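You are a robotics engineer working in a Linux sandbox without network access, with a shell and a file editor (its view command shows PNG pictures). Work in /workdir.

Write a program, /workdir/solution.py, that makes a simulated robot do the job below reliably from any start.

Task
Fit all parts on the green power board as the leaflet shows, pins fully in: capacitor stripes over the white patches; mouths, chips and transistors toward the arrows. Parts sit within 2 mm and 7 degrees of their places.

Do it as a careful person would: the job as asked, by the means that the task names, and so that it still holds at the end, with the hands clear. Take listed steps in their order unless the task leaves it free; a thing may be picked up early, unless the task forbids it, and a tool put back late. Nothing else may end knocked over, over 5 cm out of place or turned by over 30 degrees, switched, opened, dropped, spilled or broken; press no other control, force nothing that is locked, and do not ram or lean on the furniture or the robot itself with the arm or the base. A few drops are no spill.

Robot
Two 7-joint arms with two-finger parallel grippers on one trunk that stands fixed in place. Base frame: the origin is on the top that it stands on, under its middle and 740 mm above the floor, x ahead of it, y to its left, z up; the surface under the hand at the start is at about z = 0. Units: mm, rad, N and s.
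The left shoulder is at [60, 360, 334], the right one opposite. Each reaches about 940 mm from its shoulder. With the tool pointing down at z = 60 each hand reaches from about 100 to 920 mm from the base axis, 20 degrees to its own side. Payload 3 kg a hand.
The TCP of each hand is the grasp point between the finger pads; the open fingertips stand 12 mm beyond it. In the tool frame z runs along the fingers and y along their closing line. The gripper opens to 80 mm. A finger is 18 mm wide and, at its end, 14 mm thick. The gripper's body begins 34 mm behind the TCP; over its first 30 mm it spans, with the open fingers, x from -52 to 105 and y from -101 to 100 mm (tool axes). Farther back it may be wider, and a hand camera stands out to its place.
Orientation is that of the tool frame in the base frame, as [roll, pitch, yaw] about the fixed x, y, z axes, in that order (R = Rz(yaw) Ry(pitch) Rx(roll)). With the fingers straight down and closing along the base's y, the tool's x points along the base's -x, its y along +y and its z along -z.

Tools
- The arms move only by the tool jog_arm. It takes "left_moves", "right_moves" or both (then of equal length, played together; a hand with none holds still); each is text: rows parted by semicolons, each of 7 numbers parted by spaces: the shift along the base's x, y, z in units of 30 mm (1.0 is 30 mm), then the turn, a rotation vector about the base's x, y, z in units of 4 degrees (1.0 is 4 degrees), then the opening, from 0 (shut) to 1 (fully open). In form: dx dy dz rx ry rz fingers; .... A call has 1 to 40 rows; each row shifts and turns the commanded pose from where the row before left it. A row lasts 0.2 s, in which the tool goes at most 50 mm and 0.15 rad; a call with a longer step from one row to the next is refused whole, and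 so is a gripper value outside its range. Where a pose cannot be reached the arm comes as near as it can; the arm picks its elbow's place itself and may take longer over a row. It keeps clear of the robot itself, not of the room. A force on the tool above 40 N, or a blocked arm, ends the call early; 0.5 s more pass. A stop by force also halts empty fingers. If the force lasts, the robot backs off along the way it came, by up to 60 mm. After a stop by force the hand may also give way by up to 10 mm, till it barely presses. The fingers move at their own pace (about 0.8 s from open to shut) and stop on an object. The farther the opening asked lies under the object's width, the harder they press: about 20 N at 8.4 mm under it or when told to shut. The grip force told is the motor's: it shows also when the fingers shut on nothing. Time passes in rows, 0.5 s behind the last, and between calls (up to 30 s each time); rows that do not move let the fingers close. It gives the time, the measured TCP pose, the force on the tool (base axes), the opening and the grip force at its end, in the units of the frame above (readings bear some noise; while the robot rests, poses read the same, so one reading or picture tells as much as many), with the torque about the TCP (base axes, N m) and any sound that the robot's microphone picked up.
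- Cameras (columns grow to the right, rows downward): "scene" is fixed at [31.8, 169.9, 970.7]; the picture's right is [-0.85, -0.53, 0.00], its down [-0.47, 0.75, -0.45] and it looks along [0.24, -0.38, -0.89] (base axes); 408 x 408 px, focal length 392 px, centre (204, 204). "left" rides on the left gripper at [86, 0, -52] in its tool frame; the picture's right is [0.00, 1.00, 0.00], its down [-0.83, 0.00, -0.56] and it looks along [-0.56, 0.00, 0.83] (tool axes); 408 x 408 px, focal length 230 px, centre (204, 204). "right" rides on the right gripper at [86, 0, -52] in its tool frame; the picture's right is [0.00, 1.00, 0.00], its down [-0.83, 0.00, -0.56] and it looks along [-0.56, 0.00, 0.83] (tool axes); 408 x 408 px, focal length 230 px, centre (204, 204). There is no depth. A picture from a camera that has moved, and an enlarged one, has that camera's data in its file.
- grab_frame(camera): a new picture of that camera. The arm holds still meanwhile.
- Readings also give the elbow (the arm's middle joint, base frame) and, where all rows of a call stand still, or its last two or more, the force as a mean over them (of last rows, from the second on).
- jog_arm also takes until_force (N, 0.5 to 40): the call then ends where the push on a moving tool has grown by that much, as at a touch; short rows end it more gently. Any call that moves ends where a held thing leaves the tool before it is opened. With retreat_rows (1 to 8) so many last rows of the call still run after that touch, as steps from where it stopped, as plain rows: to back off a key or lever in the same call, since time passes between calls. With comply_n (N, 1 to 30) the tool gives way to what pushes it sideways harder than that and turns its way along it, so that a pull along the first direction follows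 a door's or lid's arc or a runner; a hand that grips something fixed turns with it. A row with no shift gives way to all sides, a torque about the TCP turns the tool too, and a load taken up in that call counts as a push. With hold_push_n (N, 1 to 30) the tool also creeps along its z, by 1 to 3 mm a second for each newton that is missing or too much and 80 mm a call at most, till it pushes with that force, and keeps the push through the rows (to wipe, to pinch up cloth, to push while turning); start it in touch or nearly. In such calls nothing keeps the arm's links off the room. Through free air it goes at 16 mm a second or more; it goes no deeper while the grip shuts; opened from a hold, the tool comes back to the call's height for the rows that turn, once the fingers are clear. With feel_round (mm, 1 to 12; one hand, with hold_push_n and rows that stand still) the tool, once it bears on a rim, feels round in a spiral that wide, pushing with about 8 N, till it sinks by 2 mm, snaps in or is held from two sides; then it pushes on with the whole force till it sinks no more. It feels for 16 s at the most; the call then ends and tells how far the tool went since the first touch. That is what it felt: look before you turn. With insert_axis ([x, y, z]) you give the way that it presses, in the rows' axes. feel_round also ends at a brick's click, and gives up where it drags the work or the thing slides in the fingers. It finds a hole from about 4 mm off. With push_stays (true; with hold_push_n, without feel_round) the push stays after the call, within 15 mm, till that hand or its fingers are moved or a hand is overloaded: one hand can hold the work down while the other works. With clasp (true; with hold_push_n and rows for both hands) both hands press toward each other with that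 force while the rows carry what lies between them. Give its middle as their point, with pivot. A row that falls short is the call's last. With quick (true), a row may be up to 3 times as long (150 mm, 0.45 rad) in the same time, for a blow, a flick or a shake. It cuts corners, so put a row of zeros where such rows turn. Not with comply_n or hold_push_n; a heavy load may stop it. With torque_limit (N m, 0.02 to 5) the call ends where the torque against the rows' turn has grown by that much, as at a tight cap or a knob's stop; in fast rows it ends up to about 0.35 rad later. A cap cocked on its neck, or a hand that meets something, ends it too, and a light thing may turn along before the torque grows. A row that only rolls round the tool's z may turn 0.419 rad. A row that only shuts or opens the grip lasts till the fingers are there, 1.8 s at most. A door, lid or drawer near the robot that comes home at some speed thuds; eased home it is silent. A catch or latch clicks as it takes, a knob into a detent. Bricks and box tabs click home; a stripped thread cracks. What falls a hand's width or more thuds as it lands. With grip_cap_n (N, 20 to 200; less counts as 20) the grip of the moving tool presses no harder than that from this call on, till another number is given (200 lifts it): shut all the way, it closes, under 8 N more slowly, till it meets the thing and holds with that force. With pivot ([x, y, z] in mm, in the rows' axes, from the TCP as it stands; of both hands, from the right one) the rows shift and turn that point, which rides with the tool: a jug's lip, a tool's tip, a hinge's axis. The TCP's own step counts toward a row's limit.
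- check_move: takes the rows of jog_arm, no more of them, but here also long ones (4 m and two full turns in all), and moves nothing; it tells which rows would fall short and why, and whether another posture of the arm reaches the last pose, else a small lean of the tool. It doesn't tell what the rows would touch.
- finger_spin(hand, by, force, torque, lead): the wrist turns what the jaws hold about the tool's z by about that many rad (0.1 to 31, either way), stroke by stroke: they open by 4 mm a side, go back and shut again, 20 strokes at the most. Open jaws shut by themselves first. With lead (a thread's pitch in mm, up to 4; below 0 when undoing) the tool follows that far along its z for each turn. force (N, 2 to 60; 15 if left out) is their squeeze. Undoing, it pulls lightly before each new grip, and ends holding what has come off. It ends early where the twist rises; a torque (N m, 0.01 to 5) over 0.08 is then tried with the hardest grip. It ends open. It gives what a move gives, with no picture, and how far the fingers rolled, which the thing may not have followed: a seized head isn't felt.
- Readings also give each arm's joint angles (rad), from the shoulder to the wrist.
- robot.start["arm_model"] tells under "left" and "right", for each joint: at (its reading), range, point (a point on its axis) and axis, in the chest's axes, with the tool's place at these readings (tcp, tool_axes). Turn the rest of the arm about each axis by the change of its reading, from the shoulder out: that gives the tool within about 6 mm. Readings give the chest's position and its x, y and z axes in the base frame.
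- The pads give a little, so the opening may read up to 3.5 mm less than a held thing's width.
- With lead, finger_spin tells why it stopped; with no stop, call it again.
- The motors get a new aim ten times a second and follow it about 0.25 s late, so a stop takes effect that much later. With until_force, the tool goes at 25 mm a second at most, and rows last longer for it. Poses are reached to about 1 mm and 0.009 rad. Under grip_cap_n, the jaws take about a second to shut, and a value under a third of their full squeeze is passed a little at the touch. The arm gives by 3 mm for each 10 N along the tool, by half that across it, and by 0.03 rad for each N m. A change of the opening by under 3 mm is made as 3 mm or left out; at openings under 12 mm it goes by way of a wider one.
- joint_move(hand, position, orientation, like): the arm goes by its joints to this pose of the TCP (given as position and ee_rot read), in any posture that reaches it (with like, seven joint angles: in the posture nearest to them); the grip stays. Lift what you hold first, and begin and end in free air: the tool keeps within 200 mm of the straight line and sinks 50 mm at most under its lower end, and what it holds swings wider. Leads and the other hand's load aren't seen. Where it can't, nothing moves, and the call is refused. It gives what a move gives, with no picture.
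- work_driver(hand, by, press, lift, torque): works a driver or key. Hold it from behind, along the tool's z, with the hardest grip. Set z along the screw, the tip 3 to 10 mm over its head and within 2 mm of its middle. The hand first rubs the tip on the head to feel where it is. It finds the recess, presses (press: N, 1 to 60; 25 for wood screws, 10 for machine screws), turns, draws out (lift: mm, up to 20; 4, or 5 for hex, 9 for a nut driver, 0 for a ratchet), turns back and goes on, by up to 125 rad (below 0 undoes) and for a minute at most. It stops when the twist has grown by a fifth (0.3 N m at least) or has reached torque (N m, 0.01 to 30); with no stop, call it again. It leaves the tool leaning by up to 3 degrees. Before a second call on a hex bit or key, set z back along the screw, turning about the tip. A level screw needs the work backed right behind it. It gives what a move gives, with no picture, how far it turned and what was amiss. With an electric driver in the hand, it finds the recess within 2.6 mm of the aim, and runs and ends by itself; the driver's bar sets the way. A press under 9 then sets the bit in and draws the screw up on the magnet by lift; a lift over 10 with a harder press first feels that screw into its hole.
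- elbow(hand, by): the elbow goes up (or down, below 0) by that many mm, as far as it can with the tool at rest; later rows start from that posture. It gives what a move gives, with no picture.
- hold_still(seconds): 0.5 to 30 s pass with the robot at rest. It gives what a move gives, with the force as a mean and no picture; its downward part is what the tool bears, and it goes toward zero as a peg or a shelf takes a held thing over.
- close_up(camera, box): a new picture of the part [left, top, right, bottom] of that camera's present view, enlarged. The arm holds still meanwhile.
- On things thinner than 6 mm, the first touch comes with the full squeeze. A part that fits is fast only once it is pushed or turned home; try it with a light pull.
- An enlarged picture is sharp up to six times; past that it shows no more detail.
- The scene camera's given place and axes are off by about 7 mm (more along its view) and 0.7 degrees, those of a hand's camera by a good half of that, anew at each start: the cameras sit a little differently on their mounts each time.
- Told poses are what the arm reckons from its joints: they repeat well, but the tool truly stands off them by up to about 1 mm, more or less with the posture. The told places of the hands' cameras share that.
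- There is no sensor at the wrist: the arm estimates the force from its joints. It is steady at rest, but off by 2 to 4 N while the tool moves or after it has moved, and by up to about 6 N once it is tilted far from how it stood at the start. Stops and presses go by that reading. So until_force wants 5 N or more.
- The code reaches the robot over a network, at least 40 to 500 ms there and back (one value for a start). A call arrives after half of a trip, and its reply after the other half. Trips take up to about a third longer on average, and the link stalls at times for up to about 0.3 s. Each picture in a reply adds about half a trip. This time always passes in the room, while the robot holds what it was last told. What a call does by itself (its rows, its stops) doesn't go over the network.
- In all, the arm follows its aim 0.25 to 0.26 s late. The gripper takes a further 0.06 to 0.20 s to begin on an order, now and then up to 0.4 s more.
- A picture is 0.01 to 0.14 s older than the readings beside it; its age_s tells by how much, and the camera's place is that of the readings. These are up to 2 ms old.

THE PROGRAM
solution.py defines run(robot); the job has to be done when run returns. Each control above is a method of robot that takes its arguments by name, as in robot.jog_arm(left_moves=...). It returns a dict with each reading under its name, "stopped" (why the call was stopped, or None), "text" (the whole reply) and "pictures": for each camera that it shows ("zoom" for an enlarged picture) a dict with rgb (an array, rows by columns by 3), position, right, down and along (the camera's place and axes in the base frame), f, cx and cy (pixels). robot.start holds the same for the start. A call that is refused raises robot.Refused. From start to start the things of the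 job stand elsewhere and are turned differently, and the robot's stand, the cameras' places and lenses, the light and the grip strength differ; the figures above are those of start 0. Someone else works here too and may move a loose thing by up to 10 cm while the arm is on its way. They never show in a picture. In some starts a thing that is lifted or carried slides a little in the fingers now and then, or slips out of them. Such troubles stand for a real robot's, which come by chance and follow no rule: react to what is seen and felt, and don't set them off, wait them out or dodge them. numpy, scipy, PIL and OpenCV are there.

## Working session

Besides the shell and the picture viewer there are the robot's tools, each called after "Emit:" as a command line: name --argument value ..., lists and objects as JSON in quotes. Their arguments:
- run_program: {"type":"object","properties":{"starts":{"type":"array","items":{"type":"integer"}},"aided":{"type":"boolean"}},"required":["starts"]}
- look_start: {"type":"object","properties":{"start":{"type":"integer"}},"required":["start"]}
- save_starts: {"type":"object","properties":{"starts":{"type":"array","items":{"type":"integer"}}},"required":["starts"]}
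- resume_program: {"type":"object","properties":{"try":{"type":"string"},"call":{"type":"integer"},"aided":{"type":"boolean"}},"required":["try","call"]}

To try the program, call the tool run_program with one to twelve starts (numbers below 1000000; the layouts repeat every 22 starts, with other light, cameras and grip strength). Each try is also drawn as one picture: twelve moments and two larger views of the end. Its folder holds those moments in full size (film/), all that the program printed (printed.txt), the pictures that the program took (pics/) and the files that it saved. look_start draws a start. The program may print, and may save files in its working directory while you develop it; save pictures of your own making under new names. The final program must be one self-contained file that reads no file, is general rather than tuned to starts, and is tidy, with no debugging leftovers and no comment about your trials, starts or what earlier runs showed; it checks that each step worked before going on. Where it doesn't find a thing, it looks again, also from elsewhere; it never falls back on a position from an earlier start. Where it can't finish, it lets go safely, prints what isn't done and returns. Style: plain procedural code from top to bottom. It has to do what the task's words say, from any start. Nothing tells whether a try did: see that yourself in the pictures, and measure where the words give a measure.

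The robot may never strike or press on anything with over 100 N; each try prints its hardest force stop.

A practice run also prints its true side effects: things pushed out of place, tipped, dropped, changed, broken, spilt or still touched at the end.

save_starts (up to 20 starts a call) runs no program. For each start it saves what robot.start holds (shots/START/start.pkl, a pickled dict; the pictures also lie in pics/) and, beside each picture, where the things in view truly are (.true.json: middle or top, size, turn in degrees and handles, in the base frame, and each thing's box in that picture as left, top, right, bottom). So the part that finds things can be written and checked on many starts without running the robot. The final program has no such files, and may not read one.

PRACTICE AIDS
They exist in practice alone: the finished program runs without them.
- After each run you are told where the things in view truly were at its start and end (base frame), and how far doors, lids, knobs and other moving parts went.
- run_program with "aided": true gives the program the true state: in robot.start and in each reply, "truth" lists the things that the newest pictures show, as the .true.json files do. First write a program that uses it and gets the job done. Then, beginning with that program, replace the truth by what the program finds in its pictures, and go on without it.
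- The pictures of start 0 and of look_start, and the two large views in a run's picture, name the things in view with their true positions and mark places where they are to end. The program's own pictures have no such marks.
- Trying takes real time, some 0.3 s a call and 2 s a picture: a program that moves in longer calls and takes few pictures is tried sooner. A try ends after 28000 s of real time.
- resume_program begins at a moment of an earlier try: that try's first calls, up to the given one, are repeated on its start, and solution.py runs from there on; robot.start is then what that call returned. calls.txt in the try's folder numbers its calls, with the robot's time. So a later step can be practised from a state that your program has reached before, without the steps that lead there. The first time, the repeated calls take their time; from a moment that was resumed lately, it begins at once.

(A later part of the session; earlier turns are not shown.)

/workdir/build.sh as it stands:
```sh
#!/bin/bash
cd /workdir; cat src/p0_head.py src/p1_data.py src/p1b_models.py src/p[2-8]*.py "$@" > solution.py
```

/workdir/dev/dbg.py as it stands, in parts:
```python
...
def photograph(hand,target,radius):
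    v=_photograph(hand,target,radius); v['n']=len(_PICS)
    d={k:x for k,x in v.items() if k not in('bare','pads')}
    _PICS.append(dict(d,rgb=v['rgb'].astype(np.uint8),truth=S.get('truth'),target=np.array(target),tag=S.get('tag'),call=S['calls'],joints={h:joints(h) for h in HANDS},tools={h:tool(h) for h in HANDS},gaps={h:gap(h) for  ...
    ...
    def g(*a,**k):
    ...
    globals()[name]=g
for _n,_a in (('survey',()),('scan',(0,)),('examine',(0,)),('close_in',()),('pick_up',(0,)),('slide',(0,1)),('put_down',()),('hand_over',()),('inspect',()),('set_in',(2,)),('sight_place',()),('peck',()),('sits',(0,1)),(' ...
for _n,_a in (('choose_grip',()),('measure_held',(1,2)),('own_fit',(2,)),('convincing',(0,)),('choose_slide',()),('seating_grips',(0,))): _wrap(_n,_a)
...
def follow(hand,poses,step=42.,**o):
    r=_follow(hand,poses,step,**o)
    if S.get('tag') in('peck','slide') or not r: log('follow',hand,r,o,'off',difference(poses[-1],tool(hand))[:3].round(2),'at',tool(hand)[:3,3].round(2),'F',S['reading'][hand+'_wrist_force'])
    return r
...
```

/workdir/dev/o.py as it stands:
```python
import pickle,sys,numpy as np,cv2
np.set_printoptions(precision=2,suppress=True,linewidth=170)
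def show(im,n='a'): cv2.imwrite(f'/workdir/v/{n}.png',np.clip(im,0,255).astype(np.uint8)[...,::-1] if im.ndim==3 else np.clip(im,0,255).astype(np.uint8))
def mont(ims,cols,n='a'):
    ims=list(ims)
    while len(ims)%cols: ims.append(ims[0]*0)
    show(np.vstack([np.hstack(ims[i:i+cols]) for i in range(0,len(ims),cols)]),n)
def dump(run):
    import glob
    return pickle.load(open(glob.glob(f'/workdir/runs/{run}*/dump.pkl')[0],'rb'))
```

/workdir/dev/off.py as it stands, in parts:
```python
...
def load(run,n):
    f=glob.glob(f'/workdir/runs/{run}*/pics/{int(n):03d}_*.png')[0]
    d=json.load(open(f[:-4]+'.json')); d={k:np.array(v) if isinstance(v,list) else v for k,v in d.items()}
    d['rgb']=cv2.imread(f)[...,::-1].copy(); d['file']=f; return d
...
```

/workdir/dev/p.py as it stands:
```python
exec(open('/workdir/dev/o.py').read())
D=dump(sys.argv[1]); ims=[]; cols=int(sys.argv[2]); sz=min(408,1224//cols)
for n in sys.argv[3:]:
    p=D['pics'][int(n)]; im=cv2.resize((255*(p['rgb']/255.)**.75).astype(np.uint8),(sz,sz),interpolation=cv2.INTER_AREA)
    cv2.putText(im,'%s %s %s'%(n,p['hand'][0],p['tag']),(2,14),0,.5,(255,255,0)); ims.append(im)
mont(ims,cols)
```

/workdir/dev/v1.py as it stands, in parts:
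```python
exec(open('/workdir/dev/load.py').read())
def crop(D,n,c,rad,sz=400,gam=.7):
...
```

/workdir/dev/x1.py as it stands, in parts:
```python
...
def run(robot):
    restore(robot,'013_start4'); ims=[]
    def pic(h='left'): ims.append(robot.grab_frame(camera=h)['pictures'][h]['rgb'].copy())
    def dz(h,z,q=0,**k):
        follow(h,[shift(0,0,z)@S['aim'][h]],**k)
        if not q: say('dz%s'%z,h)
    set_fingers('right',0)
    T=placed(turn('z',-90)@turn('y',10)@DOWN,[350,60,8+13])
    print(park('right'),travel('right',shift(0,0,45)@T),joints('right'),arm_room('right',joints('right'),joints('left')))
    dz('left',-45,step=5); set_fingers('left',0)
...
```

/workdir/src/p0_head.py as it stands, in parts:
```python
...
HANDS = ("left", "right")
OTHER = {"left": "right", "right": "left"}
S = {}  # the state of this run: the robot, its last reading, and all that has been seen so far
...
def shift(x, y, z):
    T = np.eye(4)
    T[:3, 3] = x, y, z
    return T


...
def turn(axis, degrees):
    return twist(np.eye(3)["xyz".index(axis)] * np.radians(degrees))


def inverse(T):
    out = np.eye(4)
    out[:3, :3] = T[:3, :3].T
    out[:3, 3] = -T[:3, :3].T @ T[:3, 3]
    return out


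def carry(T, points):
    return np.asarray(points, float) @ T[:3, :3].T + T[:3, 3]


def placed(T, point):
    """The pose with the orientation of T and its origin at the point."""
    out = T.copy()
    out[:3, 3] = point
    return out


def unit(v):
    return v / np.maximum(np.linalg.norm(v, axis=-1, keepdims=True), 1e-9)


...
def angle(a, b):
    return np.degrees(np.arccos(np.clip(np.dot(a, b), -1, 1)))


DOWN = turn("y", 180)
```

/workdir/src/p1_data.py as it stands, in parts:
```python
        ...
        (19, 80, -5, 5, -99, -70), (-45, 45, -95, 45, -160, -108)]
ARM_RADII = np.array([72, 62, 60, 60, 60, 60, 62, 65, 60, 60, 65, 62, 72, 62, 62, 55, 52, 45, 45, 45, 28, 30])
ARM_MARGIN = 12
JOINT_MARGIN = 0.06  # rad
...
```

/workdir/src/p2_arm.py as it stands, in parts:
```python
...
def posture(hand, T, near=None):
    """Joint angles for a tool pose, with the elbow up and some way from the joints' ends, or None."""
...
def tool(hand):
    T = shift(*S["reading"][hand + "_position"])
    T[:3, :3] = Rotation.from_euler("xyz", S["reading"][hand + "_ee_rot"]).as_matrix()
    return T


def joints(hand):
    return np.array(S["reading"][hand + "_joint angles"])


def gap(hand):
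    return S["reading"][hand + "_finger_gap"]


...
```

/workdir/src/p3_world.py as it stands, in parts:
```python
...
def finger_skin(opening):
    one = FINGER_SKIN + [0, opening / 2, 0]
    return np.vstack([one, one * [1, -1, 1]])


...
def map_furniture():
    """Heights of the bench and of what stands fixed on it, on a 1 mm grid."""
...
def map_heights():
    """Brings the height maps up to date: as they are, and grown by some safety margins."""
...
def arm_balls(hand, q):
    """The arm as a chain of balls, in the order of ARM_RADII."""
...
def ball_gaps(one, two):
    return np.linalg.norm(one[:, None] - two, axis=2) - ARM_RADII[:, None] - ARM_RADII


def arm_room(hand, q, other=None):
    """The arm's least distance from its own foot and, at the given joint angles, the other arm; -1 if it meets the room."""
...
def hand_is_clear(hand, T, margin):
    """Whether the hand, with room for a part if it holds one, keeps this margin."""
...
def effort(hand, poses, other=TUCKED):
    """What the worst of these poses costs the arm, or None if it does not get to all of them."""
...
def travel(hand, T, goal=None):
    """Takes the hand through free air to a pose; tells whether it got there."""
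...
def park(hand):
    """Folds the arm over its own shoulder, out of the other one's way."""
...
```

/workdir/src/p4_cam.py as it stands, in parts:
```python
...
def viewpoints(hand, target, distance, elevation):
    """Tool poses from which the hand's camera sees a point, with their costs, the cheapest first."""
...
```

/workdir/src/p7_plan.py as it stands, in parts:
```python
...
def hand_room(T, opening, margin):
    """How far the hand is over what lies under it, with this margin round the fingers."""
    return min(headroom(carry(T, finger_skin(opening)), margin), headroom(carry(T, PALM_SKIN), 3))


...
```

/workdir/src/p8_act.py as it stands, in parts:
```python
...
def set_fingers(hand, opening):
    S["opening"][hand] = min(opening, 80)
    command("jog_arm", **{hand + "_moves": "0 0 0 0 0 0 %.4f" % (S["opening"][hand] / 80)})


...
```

View /workdir/start0/pics/000_scene.png

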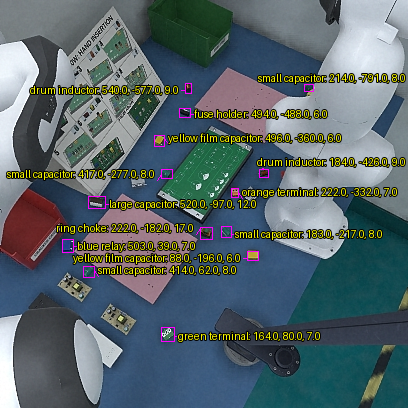

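```bash
cd /workdir && ls; ls shots | head -30; cat > /tmp/a.py <<'E'
exec(open('/workdir/dev/load.py').read())
D=dump('013_start4'); S.update(D['S'])
out,jr=pickle.load(open('/workdir/runs/016_start4/o.pkl','rb'))
print(jr)
import collections
print(collections.Counter(t[:60] for _,_,_,t in out).most_common(8))
print(out[0][3]); 
for r,T,q,t in sorted(out,key=lambda x:x[0])[::4]:
    a=arm_balls('left',q); b=arm_balls('right',jr); g=ball_gaps(a,b); i,j=np.unravel_index(g.argmin(),g.shape)
    print('%.0f'%r,i,j,T[:3,3].round(),t.replace('\n',' ')[:150])
E
python3 /tmp/a.py
```

```text
build.sh
dev
pics
runs
shots
solution.py
src
start0
v
0
1
10
11
12
13
14
15
16
17
18
19
2
20
21
3
4
5
6
7
8
9
[-0.   -1.3   0.    2.7   0.    1.74  0.  ]
[('left hand would fall short: row 1 (row 1: the arm would meet', 89), ('every row is in reach', 69), ('left hand would fall short: row 1 (row 1: joint 1, 7 at its ', 2)]
left hand would fall short: row 1 (row 1: the arm would meet the other arm; short by 100.0 mm and 0.436 rad; no clear posture reaches the last pose from here; it does with the tool turned by [0.157, -0.209, -0.035] rad about the base axes)
-24 15 1 [ 284. -317.   15.] left hand would fall short: row 1 (row 1: the arm would meet the robot's body; short by 39.0 mm and 0.454 rad; no clear posture reaches the last pose 
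-24 20 1 [ 189. -348.   60.] left hand would fall short: row 1 (row 1: the arm would meet the robot's body; short by 71.0 mm and 0.052 rad; no clear posture reaches the last pose 
-22 15 4 [  34. -152.  150.] left hand would fall short: row 1 (row 1: the arm would meet the other arm; short by 33.0 mm and 0.07 rad; no clear posture reaches the last pose from
-20 13 2 [ 216. -403.   15.] left hand would fall short: row 1 (row 1: the arm would meet the robot's body; short by 77.0 mm and 0.297 rad; no clear posture reaches the last pose 
-19 20 0 [ 191. -303.   15.] left hand would fall short: row 1 (row 1: the arm would meet the robot's body; short by 57.0 mm and 0.087 rad; no clear posture reaches the last pose 
-14 17 0 [ 156. -240.   60.] left hand would fall short: row 1 (row 1: the arm would meet the robot's body; short by 61.0 mm and 0.175 rad; no clear posture reaches the last pose 
-13 17 0 [ 159. -267.   60.] left hand would fall short: row 1 (row 1: the arm would meet the robot's body; short by 73.0 mm and 0.349 rad; no clear posture reaches the last pose 
-11 20 2 [  93. -245.  150.] left hand would fall short: row 1 (row 1: the arm would meet the other arm; short by 4.0 mm and 0.017 rad; no clear posture reaches the last pose from
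-11 19 2 [  14. -215.  150.] left hand would fall short: row 1 (row 1: the arm would meet the other arm; short by 149.0 mm and 1.03 rad; no clear posture reaches the last pose fro
-8 17 4 [ 218. -246.  280.] every row is in reach
-6 15 4 [ 119. -203.  150.] left hand would fall short: row 1 (row 1: the arm would meet the other arm; short by 9.0 mm and 0.035 rad; no clear posture reaches the last pose from
-5 20 1 [ 162. -244.   60.] left hand would fall short: row 1 (row 1: the arm would meet the robot's body; short by 46.0 mm and 0.122 rad; no clear posture reaches the last pose 
-2 20 0 [ 253. -323.   15.] left hand would fall short: row 1 (row 1: the arm would meet the robot's body; short by 49.0 mm and 0.07 rad; no clear posture reaches the last pose f
1 19 4 [  90. -174.  280.] left hand would fall short: row 1 (row 1: the arm would meet the other arm; short by 9.0 mm and 0.07 rad; no clear posture reaches the last pose from 
2 20 1 [ 189. -311.   60.] left hand would fall short: row 1 (row 1: the arm would meet the robot's body; short by 20.0 mm and 0.035 rad; no clear posture reaches the last pose 
3 17 0 [ 228. -307.   60.] left hand would fall short: row 1 (row 1: the arm would meet the robot's body; short by 27.0 mm and 0.07 rad; no clear posture reaches the last pose f
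5 17 0 [ 205. -304.   60.] left hand would fall short: row 1 (row 1: the arm would meet the robot's body; short by 34.0 mm and 0.122 rad; no clear posture reaches the last pose 
7 13 4 [ 187. -264.  150.] every row is in reach
9 18 0 [ 147. -282.   15.] left hand would fall short: row 1 (row 1: the arm would meet the robot's body; short by 40.0 mm and 0.297 rad; no clear posture reaches the last pose 
11 19 4 [ -12. -147.  280.] every row is in reach
13 15 2 [ 259. -287.   60.] left hand would fall short: row 1 (row 1: the arm would meet the robot's body; short by 94.0 mm and 1.169 rad; no clear posture reaches the last pose 
16 17 0 [ 211. -261.   60.] left hand would fall short: row 1 (row 1: the arm would meet the robot's body; short by 18.0 mm and 0.052 rad; no clear posture reaches the last pose 
17 20 4 [ 153. -273.  150.] every row is in reach
18 20 0 [ 194. -311.   15.] left hand would fall short: row 1 (row 1: the arm would meet the robot's body; short by 14.0 mm and 0.035 rad; no clear posture reaches the last pose 
20 13 4 [ 218. -412.  150.] every row is in reach
21 13 4 [ 224. -259.  150.] every row is in reach
23 17 0 [ 248. -343.   60.] left hand would fall short: row 1 (row 1: the arm would meet the robot's body; short by 13.0 mm and 0.052 rad; no clear posture reaches the last pose 
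25 17 0 [ 226. -251.   60.] left hand would fall short: row 1 (row 1: the arm would meet the robot's body; short by 10.0 mm and 0.052 rad; no clear posture reaches the last pose 
26 15 4 [  64. -139.  150.] every row is in reach
27 13 19 [ 263. -293.  150.] every row is in reach
29 17 0 [ 221. -233.   60.] every row is in reach
32 19 0 [  67. -144.   60.] left hand would fall short: row 1 (row 1: the arm would meet the other arm; short by 121.0 mm and 0.995 rad; no clear posture reaches the last pose fr
35 17 4 [ 172. -220.  150.] every row is in reach
37 17 4 [ 161. -199.  150.] every row is in reach
42 17 0 [  97. -146.   60.] every row is in reach
43 16 4 [  14. -175.  150.] left hand would fall short: row 1 (row 1: the arm would meet the robot's body; short by 196.0 mm and 1.466 rad; no clear posture reaches the last pose
45 19 0 [ 262. -357.   60.] every row is in reach
47 13 19 [ 191. -189.  150.] every row is in reach
49 13 4 [ 257. -263.  150.] every row is in reach
55 17 0 [ 153. -236.   15.] every row is in reach
```

```bash
cd /workdir && ls shots/4 shots/4/pics; python3 -c "
import json
d=json.load(open('shots/4/pics/000_scene.true.json'))
print(type(d), len(d))
L=d if isinstance(d,list) else d.get('things',d)
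for x in L[:30]: print(str(x)[:230])
"; python3 - <<'E'
import pickle
print(pickle.load(open('/workdir/dev/bp.pkl','rb')))
E
```

```text
shots/4:
pics
start.pkl

shots/4/pics:
000_left.json
000_left.png
000_left.true.json
000_right.json
000_right.png
000_right.true.json
000_scene.json
000_scene.png
000_scene.true.json
<class 'dict'> 2
{'name': 'fuse holder', 'centre': [265.0, -494.0, 15.0], 'size': [32.0, 12.0, 22.0], 'yaw': 112.0, 'tilt': 0, 'foot_top_z': [4.0, 26.0], 'box': [332, 215, 344, 222]}
{'name': 'yellow film capacitor', 'centre': [168.0, -129.0, 6.0], 'size': [26.0, 11.0, 24.0], 'yaw': -38.0, 'tilt': 90, 'foot_top_z': [0.0, 11.0], 'box': [207, 229, 218, 240]}
{'name': 'yellow film capacitor', 'centre': [496.0, 246.0, 6.0], 'size': [26.0, 11.0, 24.0], 'yaw': 34.0, 'tilt': 90, 'foot_top_z': [0.0, 11.0], 'box': [104, 109, 113, 120]}
{'name': 'blue relay', 'centre': [446.0, 174.0, 17.0], 'size': [29.0, 13.0, 26.0], 'yaw': -113.0, 'tilt': 0, 'foot_top_z': [4.0, 30.0], 'box': [121, 126, 132, 136]}
{'name': 'green terminal', 'centre': [330.0, 271.0, 7.0], 'size': [24.0, 13.0, 24.0], 'yaw': -14.0, 'tilt': 90, 'foot_top_z': [0.0, 13.0], 'box': [85, 158, 95, 168]}
{'name': 'orange terminal', 'centre': [312.0, -306.0, 7.0], 'size': [16.0, 13.0, 24.0], 'yaw': 179.0, 'tilt': 90, 'foot_top_z': [0.0, 13.0], 'box': [273, 192, 281, 199]}
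{'name': 'drum inductor', 'centre': [445.0, -184.0, 9.0], 'size': [18.0, 18.0, 26.0], 'yaw': -166.0, 'tilt': 90, 'foot_top_z': [0.0, 18.0], 'box': [237, 144, 246, 151]}
{'name': 'drum inductor', 'centre': [605.0, -396.0, 9.0], 'size': [18.0, 18.0, 26.0], 'yaw': -1.0, 'tilt': 90, 'foot_top_z': [0.0, 18.0], 'box': [310, 105, 318, 112]}
{'name': 'small capacitor', 'centre': [480.0, -559.0, 8.0], 'size': [16.0, 16.0, 30.0], 'yaw': 14.0, 'tilt': 90, 'foot_top_z': [0.0, 16.0], 'box': [359, 151, 370, 156]}
{'name': 'small capacitor', 'centre': [136.0, 227.0, 8.0], 'size': [16.0, 16.0, 30.0], 'yaw': -82.0, 'tilt': 90, 'foot_top_z': [0.0, 16.0], 'box': [88, 223, 95, 233]}
{'name': 'small capacitor', 'centre': [145.0, 82.0, 8.0], 'size': [16.0, 16.0, 30.0], 'yaw': 7.0, 'tilt': 90, 'foot_top_z': [0.0, 16.0], 'box': [135, 229, 146, 235]}
{'name': 'ring choke', 'centre': [139.0, 149.0, 17.0], 'size': [28.0, 18.0, 33.0], 'yaw': 88.0, 'tilt': 0, 'foot_top_z': [0.0, 33.0], 'box': [112, 227, 123, 234]}
{'name': 'large transformer', 'centre': [489.0, -283.0, 18.0], 'size': [36.0, 34.0, 35.0], 'yaw': 152.0, 'tilt': 0, 'foot_top_z': [0.0, 35.0], 'box': [268, 130, 282, 146]}
{'name': 'red control card', 'centre': [320.0, -531.0, 10.0], 'size': [38.0, 10.0, 38.0], 'yaw': -76.0, 'tilt': 96, 'foot_top_z': [-4.0, 24.0], 'box': [346, 197, 357, 209]}
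{'name': 'large capacitor', 'centre': [267.0, 11.0, 20.0], 'size': [25.0, 25.0, 40.0], 'yaw': 73.0, 'tilt': 8, 'foot_top_z': [-2.0, 42.0], 'box': [166, 189, 175, 199]}
{'name': 'large capacitor', 'centre': [503.0, -220.0, 13.0], 'size': [25.0, 25.0, 40.0], 'yaw': -77.0, 'tilt': 90, 'foot_top_z': [0.0, 25.0], 'box': [251, 124, 260, 137]}
{0: (array([ 338.98181152, -333.40237427,    0.        ]), -90.74405920505524), 1: (array([322., -40.,   0.]), -90.0), 2: (array([ 318., -149.,    0.]), -90.0), 3: (array([ 320., -244.,    0.]), -90.0), 4: (array([ 313.        , -139.00006104,    0.        ]), -90.0), 5: (array([ 322.99996948, -505.00001526,    0.        ]), -90.0), 6: (array([ 321.86221313, -238.98690796,    0.        ]), -90.65854322910309), 7: (array([ 310., -147.,    0.]), -90.0), 8: (array([ 317., -246.,    0.]), -90.0), 9: (array([301.48605347,  68.96643066,   0.        ]), -90.77422016859055), 10: (array([ 309., -228.,    0.]), -90.0), 11: (array([ 326., -257.,    0.]), -90.0), 12: (array([331., -64.,   0.]), -90.0), 13: (array([314., -37.,   0.]), -90.0), 14: (array([ 329.5463562 , -220.25250244,    0.        ]), -89.29268646240234), 15: (array([323., -30.,   0.]), -90.0), 16: (array([318.,  66.,   0.]), -90.0), 17: (array([322.,  58.,   0.]), -90.0), 18: (array([299., -43.,   0.]), -90.0), 19: (array([ 264.35583496, -199.31140137,    0.        ]), -90.76389843225479), 20: (array([314., -23.,   0.]), -90.0), 21: (array([285.64245605, -56.59613037,   0.        ]), -89.49296569824219)}
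```

```bash
cd /workdir && cat > /tmp/a.py <<'E'
exec(open('/workdir/dev/load.py').read())
D=dump('013_start4'); S.update(D['S'])
out,jr=pickle.load(open('/workdir/runs/016_start4/o.pkl','rb'))
b=arm_balls('right',jr)
X=[];Y=[]
for r,T,q,t in out:
    ok='every row' in t or 'no clear posture' not in t
    X.append(np.linalg.norm(arm_balls('left',q)[:,None]-b,axis=2)); Y.append(ok)
X=np.array(X);Y=np.array(Y); print(Y.mean())
def room(R,dz=0): return (X-R[:,None]-R).reshape(len(X),-1).min(1)
def f(R): 
    m=(room(R)-12)*np.where(Y,1,-1); return np.r_[np.sqrt(np.log1p(np.exp(-np.clip(m,-25,200)/3))),(R-ARM_RADII)/25]
R=least_squares(f,ARM_RADII*1.).x; print(R.round()); print(ARM_RADII)
for RR in (ARM_RADII,R):
  r=room(RR*1.); print(np.sort(r[Y])[:14].round(),np.sort(r[~Y])[-14:].round())
E
python3 /tmp/a.py
```

```text
0.4375
[105.  62.  68.  60.  72.  60.  62.  65.  60.  60.  65.  62.  72.  33.  66.  45.  37.  23.  51.  35.   6.  26.]
[72 62 60 60 60 60 62 65 60 60 65 62 72 62 62 55 52 45 45 45 28 30]
[-12. -11. -11.  -8.  -7.   7.   7.   8.   8.  10.  11.  11.  12.  16.] [20. 21. 21. 21. 23. 23. 24. 25. 27. 32. 33. 43. 46. 55.]
[ 2.  4.  5.  6.  8.  9.  9.  9.  9. 10. 12. 13. 17. 17.] [ 9. 10. 11. 12. 13. 14. 15. 17. 18. 20. 21. 23. 43. 44.]
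```

```bash
cd /workdir && cat > /tmp/a.py <<'E'
import json,pickle,numpy as np,glob
bp=pickle.load(open('/workdir/dev/bp.pkl','rb'))
for s in range(22):
    seen={}
    for f in glob.glob(f'/workdir/shots/{s}/pics/*.true.json'):
        d=json.load(open(f)); L=[v for v in d.values() if isinstance(v,list)][0]
        for x in L:
            if 'centre' in x: seen[(x['name'],tuple(x['centre']))]=x
    o,yaw=bp[s]; c,sn=np.cos(np.radians(yaw)),np.sin(np.radians(yaw))
    out=[]
    for x in seen.values():
        p=np.array(x['centre'])-o; b=(c*p[0]+sn*p[1],-sn*p[0]+c*p[1])
        if x.get('tilt',90)<45 and 'foot_top_z' in x and x['foot_top_z'][0]>1.5 and x['size'][0]<45: out.append('%s(%.0f,%.0f|%d,%d) y%d t%d z%d'%(x['name'][-12:],*b,*x['centre'][:2],x['yaw']-yaw,x['tilt'],x['foot_top_z'][0]))
    print(s,len(seen),out)
E
python3 /tmp/a.py; python3 dev/p.py 013_start4 3 $(python3 -c "
exec(open('/workdir/dev/o.py').read())
D=dump('013_start4')
print(*[i for i,p in enumerate(D['pics']) if p['tag'] in('examine','close_in')][:2], *[i for i,p in enumerate(D['pics']) if p['tag']=='scan'][:1])")
```

```text
0 16 []
1 16 []
2 16 []
3 16 []
4 16 ['fuse holder(355,-48|265,-494) y202 t0 z4', 'blue relay(-313,133|446,174) y-23 t0 z4']
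5 16 ['een terminal(-276,-47|276,-229) y-1 t0 z4', 'll capacitor(-182,82|405,-323) y64 t0 z4', 'ring choke(-166,-39|284,-339) y61 t4 z2']
6 16 []
7 16 []
8 16 []
9 16 []
10 16 ['blue relay(-168,72|381,-60) y-62 t2 z3', 'nge terminal(274,87|396,-502) y5 t0 z3']
11 16 []
12 16 []
13 16 ['een terminal(-207,-48|266,170) y22 t1 z4', ' transformer(170,-54|260,-207) y242 t3 z2']
14 16 ['rum inductor(206,-14|318,-426) y269 t0 z4', ' transformer(417,116|451,-636) y119 t0 z3']
15 16 []
16 16 ['fuse holder(221,-61|257,-155) y189 t0 z3', 'll capacitor(-254,-16|302,320) y90 t0 z4']
17 16 []
18 16 ['ring choke(-187,-74|225,144) y119 t1 z3']
19 16 []
20 16 ['ge capacitor(-352,-50|264,329) y-3 t0 z4']
21 16 []
```

View /workdir/v/a.png

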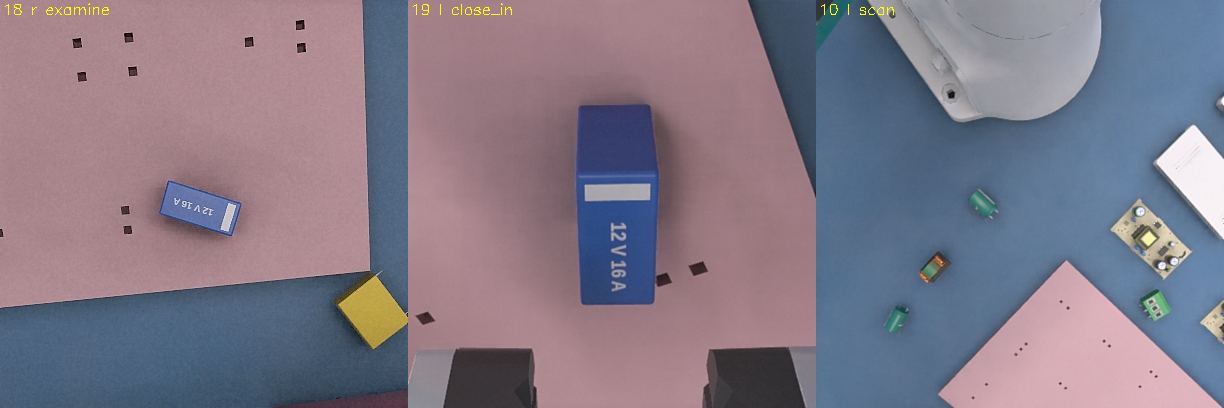

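```bash
cd /workdir && cat > /tmp/a.py <<'E'
exec(open('/workdir/dev/load.py').read())
D=dump('013_start4'); S.update(D['S']); S['fitted']=[]; S['seen']=[]; map_furniture(); map_heights()
p=D['pics'][19]; jl=p['joints']['left']; print(jl,p['tools']['left'].round(2),p['call'])
S['opening']={'left':20,'right':0}; S['held']={'left':None,'right':None}
for spot in ([350,60,21],[400,60,21],[330,100,21],[380,100,21]):
  for h,l in ((-90,10),(-90,-10),(90,10),(90,25),(0,0),(180,0),(-90,-25)):
    T=placed(turn('z',h)@turn('y',l)@DOWN,spot); q=posture('right',T)
    print(spot,h,l,T[:3,2].round(2),None if q is None else round(arm_room('right',q,jl)),end=' | ')
  print()
E
python3 /tmp/a.py
```

```text
[ 0.44  0.24  0.01  2.62 -0.04  0.28 -1.49] [[  0.4    0.92   0.   445.2 ]
 [  0.92  -0.4    0.01 173.5 ]
 [  0.01  -0.    -1.    67.7 ]
 [  0.     0.     0.     1.  ]] 49
[350, 60, 21] -90 10 [-0.    0.17 -0.98] None | [350, 60, 21] -90 -10 [ 0.   -0.17 -0.98] None | [350, 60, 21] 90 10 [-0.   -0.17 -0.98] -30 | [350, 60, 21] 90 25 [-0.   -0.42 -0.91] -54 | [350, 60, 21] 0 0 [ 0.  0. -1.] 3 | [350, 60, 21] 180 0 [-0.  0. -1.] 3 | [350, 60, 21] -90 -25 [ 0.   -0.42 -0.91] -54 | 
[400, 60, 21] -90 10 [-0.    0.17 -0.98] None | [400, 60, 21] -90 -10 [ 0.   -0.17 -0.98] None | [400, 60, 21] 90 10 [-0.   -0.17 -0.98] -16 | [400, 60, 21] 90 25 [-0.   -0.42 -0.91] -56 | [400, 60, 21] 0 0 [ 0.  0. -1.] -9 | [400, 60, 21] 180 0 [-0.  0. -1.] -9 | [400, 60, 21] -90 -25 [ 0.   -0.42 -0.91] -56 | 
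[330, 100, 21] -90 10 [-0.    0.17 -0.98] None | [330, 100, 21] -90 -10 [ 0.   -0.17 -0.98] -59 | [330, 100, 21] 90 10 [-0.   -0.17 -0.98] -59 | [330, 100, 21] 90 25 [-0.   -0.42 -0.91] -54 | [330, 100, 21] 0 0 [ 0.  0. -1.] -32 | [330, 100, 21] 180 0 [-0.  0. -1.] -32 | [330, 100, 21] -90 -25 [ 0.   -0.42 -0.91] -54 | 
[380, 100, 21] -90 10 [-0.    0.17 -0.98] None | [380, 100, 21] -90 -10 [ 0.   -0.17 -0.98] None | [380, 100, 21] 90 10 [-0.   -0.17 -0.98] -52 | [380, 100, 21] 90 25 [-0.   -0.42 -0.91] -55 | [380, 100, 21] 0 0 [ 0.  0. -1.] -32 | [380, 100, 21] 180 0 [-0.  0. -1.] -32 | [380, 100, 21] -90 -25 [ 0.   -0.42 -0.91] -55 | 
```

```bash
cd /workdir && python3 - <<'E'
import re
s=open('src/p1_data.py').read()
s=s.replace("ARM_RADII = np.array([72, 62, 60, 60, 60, 60, 62, 65, 60, 60, 65, 62, 72, 62, 62, 55, 52, 45, 45, 45, 28, 30])\nARM_MARGIN = 12",
"ARM_RADII = np.array([90, 62, 62, 60, 60, 60, 62, 65, 60, 60, 65, 62, 72, 55, 62, 55, 48, 40, 45, 42, 24, 28])\nARM_MARGIN = 8")
open('src/p1_data.py','w').write(s)
E
cat > dev/xh.py <<'E'
def restore(robot,run):
    import glob
    D=_pk.load(open(glob.glob(f'/workdir/runs/{run}*/dump.pkl')[0],'rb'))
    S.update(D['S']); S.update({"robot": robot, "reading": robot.start, "working": "right", "fitted": [], "seen": [], 'calls':0})
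    S.update(held={hand: None for hand in HANDS}, aim={hand: tool(hand) for hand in HANDS}, opening={hand: gap(hand) for hand in HANDS})
    map_furniture(); map_heights()
def say(t,h): print(t,tool(h)[:3,3].round(1),S['reading'][h+'_wrist_force'],S['reading'][h+'_moment'],gap(h),(S['reading'].get('stopped') or '')[:60])
E
cat > dev/x2.py <<'E'
def run(robot):
    restore(robot,'013_start4'); ims=[]
    c=np.array([446,174,12.])
    park('right')
    vp=[v for e in (15,25) for v in viewpoints('right',c,300,e) if arm_room('right',posture('right',v[1]),joints('left'))>40]
    print(len(vp),travel('right',vp[0][1]))
    def pic(): ims.append(photograph('right',c,60)['rgb'].astype(np.uint8))
    def dz(h,z,q=0,**k):
        follow(h,[shift(0,0,z)@S['aim'][h]],**k)
        if not q: say('dz%s'%z,h)
    dz('left',-45,step=5); set_fingers('left',0); say('grip','left'); pic()
    T0=S['aim']['left']
    P=placed(T0,[446,174,8.3])@shift(14.5,0,0)
    for a in (4,8,12,16,20,25):
        follow('left',[P@turn('y',-a)@inverse(P)@T0]); say('rock%d'%a,'left')
        if a in(8,16,25): pic()
    dz('left',10,step=2); pic(); dz('left',15,step=3); pic()
    cv2.imwrite('m.png',np.vstack([np.hstack(ims[:3]),np.hstack(ims[3:6])])[...,::-1])
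E
sed -i "s/for _n,_a in (('survey'/for _n,_a in (('survey'/" dev/dbg.py; ./build.sh dev/dbg.py dev/xh.py dev/x2.py; python3 -c "
exec(open('/workdir/dev/load.py').read())
T=np.eye(4);T[:3,:3]=DOWN[:3,:3]; P=shift(14.5,0,0); print(carry(P@turn('y',-20)@inverse(P),[0,0,0]))"
```

```text
[ 0.87  0.   -4.96]
```

Emit:
resume_program --try "013_start4" --call 49

```text
start 4: the program crashed; ended at 128 s after 1 calls; force stops 0; side effects: none; picture: runs/017_start4/film.png
truly, at the start (base frame, mm): fuse holder middle [265.0, -494.0, 15.0], turned 112.0 degrees; yellow film capacitor middle [168.0, -129.0, 6.0], turned -38.0 degrees; yellow film capacitor middle [496.0, 246.0, 6.0], turned 34.0 degrees; blue relay middle [446.0, 174.0, 17.0], turned -113.0 degrees; green terminal middle [330.0, 271.0, 7.0], turned -14.0 degrees; orange terminal middle [312.0, -306.0, 7.0], turned 179.0 degrees; drum inductor middle [445.0, -184.0, 9.0], turned -166.0 degrees; drum inductor middle [605.0, -396.0, 9.0], turned -1.0 degrees; small capacitor middle [480.0, -559.0, 8.0], turned 14.0 degrees; small capacitor middle [136.0, 227.0, 8.0], turned -82.0 degrees; small capacitor middle [145.0, 82.0, 8.0], turned 7.0 degrees; ring choke middle [139.0, 149.0, 17.0], turned 88.0 degrees; large transformer middle [489.0, -283.0, 18.0], turned 152.0 degrees; red control card middle [320.0, -531.0, 10.0], turned -76.0 degrees; large capacitor middle [267.0, 11.0, 20.0], turned 73.0 degrees; large capacitor middle [503.0, -220.0, 13.0], turned -77.0 degrees
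truly, at the end (base frame, mm): fuse holder middle [265.0, -494.0, 15.0], turned 112.0 degrees; yellow film capacitor middle [168.0, -129.0, 6.0], turned -38.0 degrees; yellow film capacitor middle [496.0, 246.0, 6.0], turned 34.0 degrees; blue relay middle [446.0, 174.0, 17.0], turned -113.0 degrees; green terminal middle [330.0, 271.0, 7.0], turned -14.0 degrees; orange terminal middle [312.0, -306.0, 7.0], turned 179.0 degrees; drum inductor middle [445.0, -184.0, 9.0], turned -166.0 degrees; drum inductor middle [605.0, -396.0, 9.0], turned -1.0 degrees; small capacitor middle [480.0, -559.0, 8.0], turned 14.0 degrees; small capacitor middle [136.0, 227.0, 8.0], turned -82.0 degrees; small capacitor middle [404.0, -44.0, 15.0], turned 22.0 degrees; small capacitor middle [145.0, 82.0, 8.0], turned 7.0 degrees; ring choke middle [139.0, 149.0, 17.0], turned 88.0 degrees; large transformer middle [489.0, -283.0, 18.0], turned 152.0 degrees; red control card middle [320.0, -531.0, 10.0], turned -76.0 degrees; large capacitor middle [267.0, 11.0, 20.0], turned 73.0 degrees
Traceback (most recent call last):
  File "solution.py", line 1900, in run
    print(len(vp),travel('right',vp[0][1]))
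                                 ~~^^^
IndexError: list index out of range
```

```bash
cd /workdir && cat >> dev/xh.py <<'E'
def side_view(hand,c,dists=(300,380),els=(20,30,40)):
    other=joints(OTHER[hand]); best=[]
    for d,e,b,h,l in itertools.product(dists,els,range(0,360,20),range(0,360,30),(0,25,50)):
        eye=c+d*carry(turn('z',b)@turn('y',e),[-1,0,0]); T=turn('z',h)@turn('y',l)@DOWN; T=placed(T,eye-T[:3,:3]@S['mount'][hand][:3,3])
        if angle((T@S['mount'][hand])[:3,2],unit(c-eye))<36 and hand_is_clear(hand,T,20):
            w=effort(hand,[T],other)
            if w is not None: best.append((w+e/20+d/300,T))
    for w,T in sorted(best,key=lambda x:x[0])[:5]:
        if travel(hand,T): return True
E
sed -i "/vp=\[/d; s/    print(len(vp),travel('right',vp\[0\]\[1\]))/    print(side_view('right',c))/" dev/x2.py; ./build.sh dev/dbg.py dev/xh.py dev/x2.py
```

```text
(no output)
```

Emit:
resume_program --try "013_start4" --call 49

```text
start 4: the program ran to its end; ended at 153 s after 18 calls; force stops 1, the hardest at 40 N; side effects: pb relay0 is still touched; picture: runs/018_start4/film.png
truly, at the start (base frame, mm): fuse holder middle [265.0, -494.0, 15.0], turned 112.0 degrees; yellow film capacitor middle [168.0, -129.0, 6.0], turned -38.0 degrees; yellow film capacitor middle [496.0, 246.0, 6.0], turned 34.0 degrees; blue relay middle [446.0, 174.0, 17.0], turned -113.0 degrees; green terminal middle [330.0, 271.0, 7.0], turned -14.0 degrees; orange terminal middle [312.0, -306.0, 7.0], turned 179.0 degrees; drum inductor middle [445.0, -184.0, 9.0], turned -166.0 degrees; drum inductor middle [605.0, -396.0, 9.0], turned -1.0 degrees; small capacitor middle [480.0, -559.0, 8.0], turned 14.0 degrees; small capacitor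 middle [136.0, 227.0, 8.0], turned -82.0 degrees; small capacitor middle [145.0, 82.0, 8.0], turned 7.0 degrees; ring choke middle [139.0, 149.0, 17.0], turned 88.0 degrees; large transformer middle [489.0, -283.0, 18.0], turned 152.0 degrees; red control card middle [320.0, -531.0, 10.0], turned -76.0 degrees; large capacitor middle [267.0, 11.0, 20.0], turned 73.0 degrees; large capacitor middle [503.0, -220.0, 13.0], turned -77.0 degrees
truly, at the end (base frame, mm): yellow film capacitor middle [168.0, -129.0, 6.0], turned -38.0 degrees; yellow film capacitor middle [498.0, 248.0, 6.0], turned 27.0 degrees; blue relay middle [449.0, 179.0, 49.0], turned -114.0 degrees; green terminal middle [330.0, 271.0, 7.0], turned -14.0 degrees; drum inductor middle [605.0, -396.0, 9.0], turned -1.0 degrees; small capacitor middle [480.0, -559.0, 8.0], turned 14.0 degrees; small capacitor middle [136.0, 227.0, 8.0], turned -82.0 degrees; small capacitor middle [404.0, -44.0, 15.0], turned 22.0 degrees; small capacitor middle [145.0, 82.0, 8.0], turned 7.0 degrees; ring choke middle [139.0, 149.0, 17.0], turned 88.0 degrees; large transformer middle [489.0, -283.0, 18.0], turned 152.0 degrees; red control card middle [320.0, -531.0, 10.0], turned -76.0 degrees; large capacitor middle [267.0, 11.0, 20.0], turned 73.0 degrees; heat sink middle [513.0, -74.0, 7.0], turned 175.0 degrees; pink parts carrier middle [357.0, 150.0, 24.0], turned -91.0 degrees; charger board middle [419.0, 313.0, 9.0], turned -89.0 degrees
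True
dz-45 [444.7 173.8  22.6] [-1.0, 2.0, 0.6] [-0.25, -0.13, -0.08] 22.8 
grip [444.8 173.7  22.6] [-0.5, 1.6, 1.1] [-0.23, -0.15, -0.02] 12.5 
rock4 [445.  174.5  24.6] [-0.1, 0.8, 0.3] [0.13, -0.25, 0.01] 12.5 
rock8 [445.6 175.4  25.5] [-2.0, -1.6, 1.6] [0.34, -0.29, -0.08] 12.5 
rock12 [445.6 176.3  26.1] [-1.7, -1.3, 1.6] [0.4, -0.34, 0.04] 12.5 
rock16 [446.6 176.8  27.1] [0.9, 0.1, -2.0] [0.13, -0.1, 0.09] 12.5 
rock20 [446.7 177.7  29.6] [-2.8, -2.0, 2.1] [0.49, -1.05, -0.29] 12.5 
STOP 13 stopped in row 1 (left hand): the force on the tool passed its limit at 40 N (the readings are from 
rock25 [448.  178.8  29.8] [-0.5, -1.8, -2.2] [0.36, -0.19, 0.02] 12.5 stopped in row 1 (left hand): the force on the tool passed i
dz10 [448.5 179.7  40.3] [0.6, -0.3, -4.8] [0.08, -0.23, 0.0] 12.5 
dz15 [448.5 179.5  55.3] [0.0, -0.3, -4.4] [-0.12, -0.11, -0.01] 12.5
```

View /workdir/runs/018_start4/m.png

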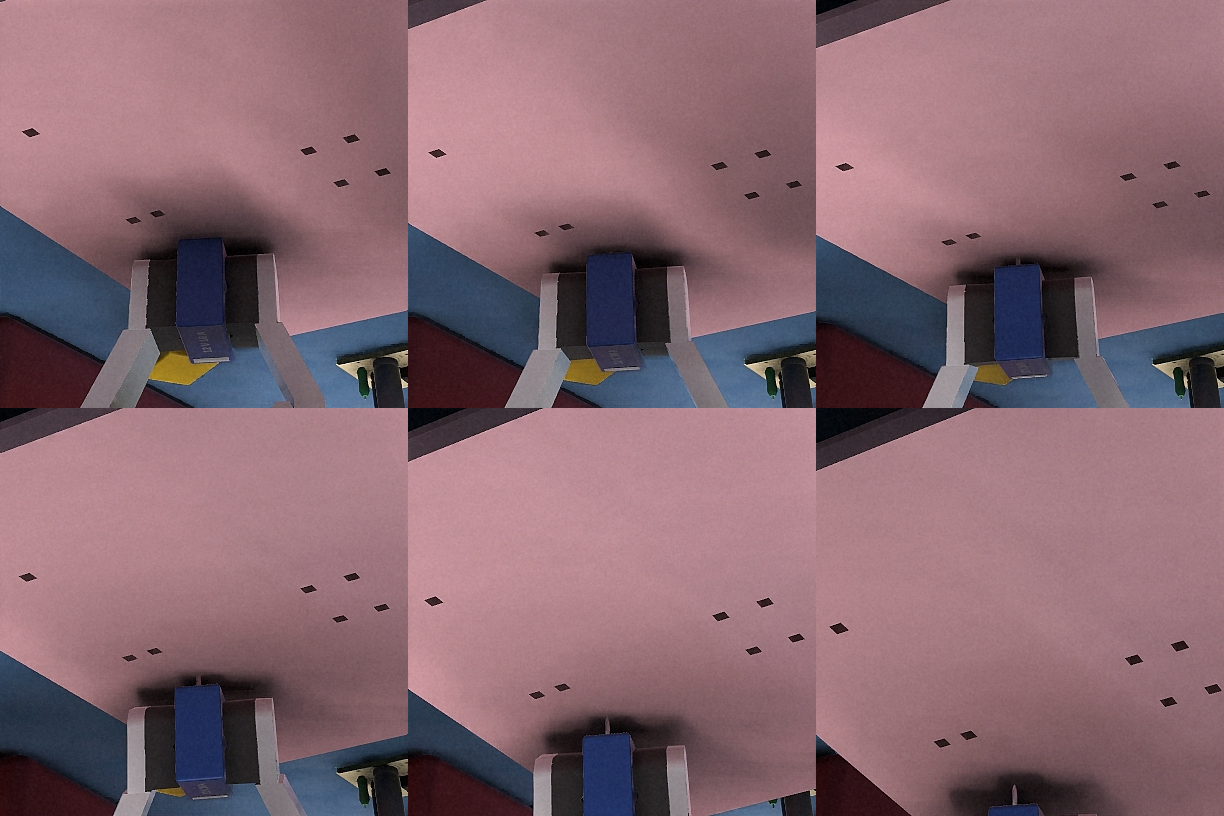

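```bash
cd /workdir && cat > dev/x2.py <<'E'
def run(robot):
    restore(robot,'013_start4'); ims=[]
    c=np.array([446,174,8.])
    park('right'); set_fingers('right',0)
    best=[]
    for r,b,h,l in itertools.product((60,80,110),range(150,260,15),range(0,360,20),(25,40,50,-25)):
        p=c+carry(turn('z',b),[r,0,0]); T=placed(turn('z',h)@turn('y',l)@DOWN,p); T=shift(0,0,8-carry(T,finger_skin(0))[:,2].min())@T
        if hand_room(T,0,3)<-.5 or p[1]<40: continue
        w=effort('right',[T,shift(0,0,45)@T],joints('left'))
        if w is not None and arm_room('right',posture('right',T),posture('left',shift(0,0,-45)@tool('left')))>15: best.append((w+r/60,T,r,b,h,l))
    best.sort(key=lambda x:x[0]); print(len(best),best[0][2:]); T=best[0][1]
    print(travel('right',shift(0,0,45)@T))
    def pic(): ims.append(photograph('right',c,60)['rgb'].astype(np.uint8))
    def dz(h,z,q=0,**k):
        follow(h,[shift(0,0,z)@S['aim'][h]],**k)
        if not q: say('dz%s'%z,h)
    dz('right',-40,step=8); dz('right',-5,step=2); dz('right',-4,step=1)
    dz('left',-45,step=5); set_fingers('left',0); say('grip','left'); pic()
    for i in range(8):
        dz('left',2,step=1)
        if i==3: pic()
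    say('r','right'); dz('left',15,step=3); pic()
    dz('right',45,1,step=10); follow('left',[shift(-40,-20,0)@S['aim']['left']]); c=c+[-40,-20,0]; dz('left',-24,step=5)
    for i in range(5): dz('left',-2,step=1)
    pic(); dz('left',10,step=3); pic(); dz('left',20,step=3); pic()
    cv2.imwrite('m.png',cv2.resize(np.vstack([np.hstack(ims[:3]),np.hstack(ims[3:6])])[...,::-1],None,fx=.7,fy=.7,interpolation=cv2.INTER_AREA))
E
./build.sh dev/dbg.py dev/xh.py dev/x2.py
```

```text
(no output)
```

Emit:
resume_program --try "013_start4" --call 49

```text
start 4: the program ran to its end; ended at 183 s after 34 calls; force stops 1, the hardest at 44 N; side effects: none; picture: runs/019_start4/film.png
truly, at the start (base frame, mm): fuse holder middle [265.0, -494.0, 15.0], turned 112.0 degrees; yellow film capacitor middle [168.0, -129.0, 6.0], turned -38.0 degrees; yellow film capacitor middle [496.0, 246.0, 6.0], turned 34.0 degrees; blue relay middle [446.0, 174.0, 17.0], turned -113.0 degrees; green terminal middle [330.0, 271.0, 7.0], turned -14.0 degrees; orange terminal middle [312.0, -306.0, 7.0], turned 179.0 degrees; drum inductor middle [445.0, -184.0, 9.0], turned -166.0 degrees; drum inductor middle [605.0, -396.0, 9.0], turned -1.0 degrees; small capacitor middle [480.0, -559.0, 8.0], turned 14.0 degrees; small capacitor middle [136.0, 227.0, 8.0], turned -82.0 degrees; small capacitor middle [145.0, 82.0, 8.0], turned 7.0 degrees; ring choke middle [139.0, 149.0, 17.0], turned 88.0 degrees; large transformer middle [489.0, -283.0, 18.0], turned 152.0 degrees; red control card middle [320.0, -531.0, 10.0], turned -76.0 degrees; large capacitor middle [267.0, 11.0, 20.0], turned 73.0 degrees; large capacitor middle [503.0, -220.0, 13.0], turned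 -77.0 degrees
truly, at the end (base frame, mm): yellow film capacitor middle [168.0, -129.0, 6.0], turned -38.0 degrees; yellow film capacitor middle [496.0, 246.0, 6.0], turned 34.0 degrees; blue relay middle [449.0, 176.0, 19.0], turned -113.0 degrees; small capacitor middle [480.0, -559.0, 8.0], turned 14.0 degrees; small capacitor middle [136.0, 227.0, 8.0], turned -82.0 degrees; small capacitor middle [404.0, -44.0, 15.0], turned 22.0 degrees; small capacitor middle [145.0, 82.0, 8.0], turned 7.0 degrees; ring choke middle [139.0, 149.0, 17.0], turned 88.0 degrees; large capacitor middle [267.0, 11.0, 20.0], turned 73.0 degrees; heat sink middle [513.0, -74.0, 7.0], turned 175.0 degrees; heat sink middle [180.0, -280.0, 7.0], turned -51.0 degrees; pink parts carrier middle [357.0, 144.0, 4.0], turned -91.0 degrees; charger board middle [419.0, 313.0, 9.0], turned -89.0 degrees; charger board middle [281.0, 315.0, 9.0], turned -89.0 degrees; white cover middle [279.0, 386.0, 7.0], turned -92.0 degrees; parts bin middle [650.0, 270.0, 63.0], turned -88.0 degrees
10 (110, 225, 280, 50)
True
dz-40 [368.2  96.5  27.2] [0.9, 1.2, 2.4] [-0.38, -0.28, 0.26] 0.0 
dz-5 [368.   96.1  22.5] [1.9, 1.8, 2.0] [-0.33, -0.17, 0.32] 0.0 
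dz-4 [368.9  96.7  22.4] [0.3, 0.5, 12.4] [-0.28, -0.29, 0.13] 0.0 
dz-45 [445.2 173.2  22.7] [-0.4, 1.3, 2.7] [-0.27, 0.02, 0.13] 22.8 
grip [445.4 173.3  22.8] [0.5, 1.1, 2.7] [-0.28, 0.01, 0.2] 12.5 
dz2 [445.4 173.3  22.8] [1.3, 0.5, -3.0] [-0.3, -0.01, 0.24] 12.5 
dz2 [445.2 173.3  23.5] [0.8, 0.6, -5.9] [-0.28, -0.01, 0.27] 12.5 
dz2 [444.8 173.5  25.7] [0.2, 0.8, -8.8] [-0.2, -0.03, 0.3] 12.5 
dz2 [444.8 173.5  27.5] [-0.2, 0.9, -9.7] [-0.23, 0.0, 0.27] 12.5 
dz2 [444.7 173.4  29.3] [0.1, 0.9, -10.7] [-0.24, -0.05, 0.26] 12.5 
dz2 [444.7 173.4  31. ] [-0.6, 0.3, -11.6] [-0.17, -0.1, 0.3] 12.5 
dz2 [444.6 173.3  32.5] [-0.6, -0.2, -12.2] [-0.24, -0.07, 0.34] 12.5 
dz2 [444.6 173.1  34.1] [0.2, 0.1, -13.7] [-0.25, -0.11, 0.35] 12.5 
r [368.9  96.6  26.8] [-2.0, -2.4, 24.3] [-0.26, -0.22, 0.24] 0.0 
STOP 20 stopped in row 5 (right hand): the force on the tool passed its limit at 44 N (the readings are from
dz15 [444.5 173.6  54. ] [0.6, 0.8, -3.8] [-0.37, 0.23, 0.19] 12.5 stopped in row 5 (right hand): the force on the tool passed 
dz-24 [405.5 155.7  44.6] [0.2, 0.1, 1.3] [-0.07, 0.1, 0.03] 0.0 
dz-2 [405.5 155.7  44.6] [0.2, 0.0, 1.2] [-0.07, 0.1, 0.03] 0.0 
dz-2 [405.5 155.7  44.6] [0.2, 0.1, 1.2] [-0.07, 0.1, 0.03] 0.0 
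dz-2 [405.5 155.7  44.6] [0.2, 0.1, 1.2] [-0.06, 0.1, 0.04] 0.0 
dz-2 [405.6 155.7  44.6] [0.3, 0.0, 1.2] [-0.06, 0.1, 0.03] 0.0 
dz-2 [405.5 155.7  44.6] [0.2, 0.0, 1.2] [-0.06, 0.1, 0.04] 0.0 
dz10 [406.1 155.6  54.8] [-0.7, 0.3, -0.8] [-0.06, -0.11, 0.06] 0.0 
dz20 [406.3 155.6  75.1] [-1.2, 0.9, 0.5] [-0.07, -0.06, 0.05] 0.0
```

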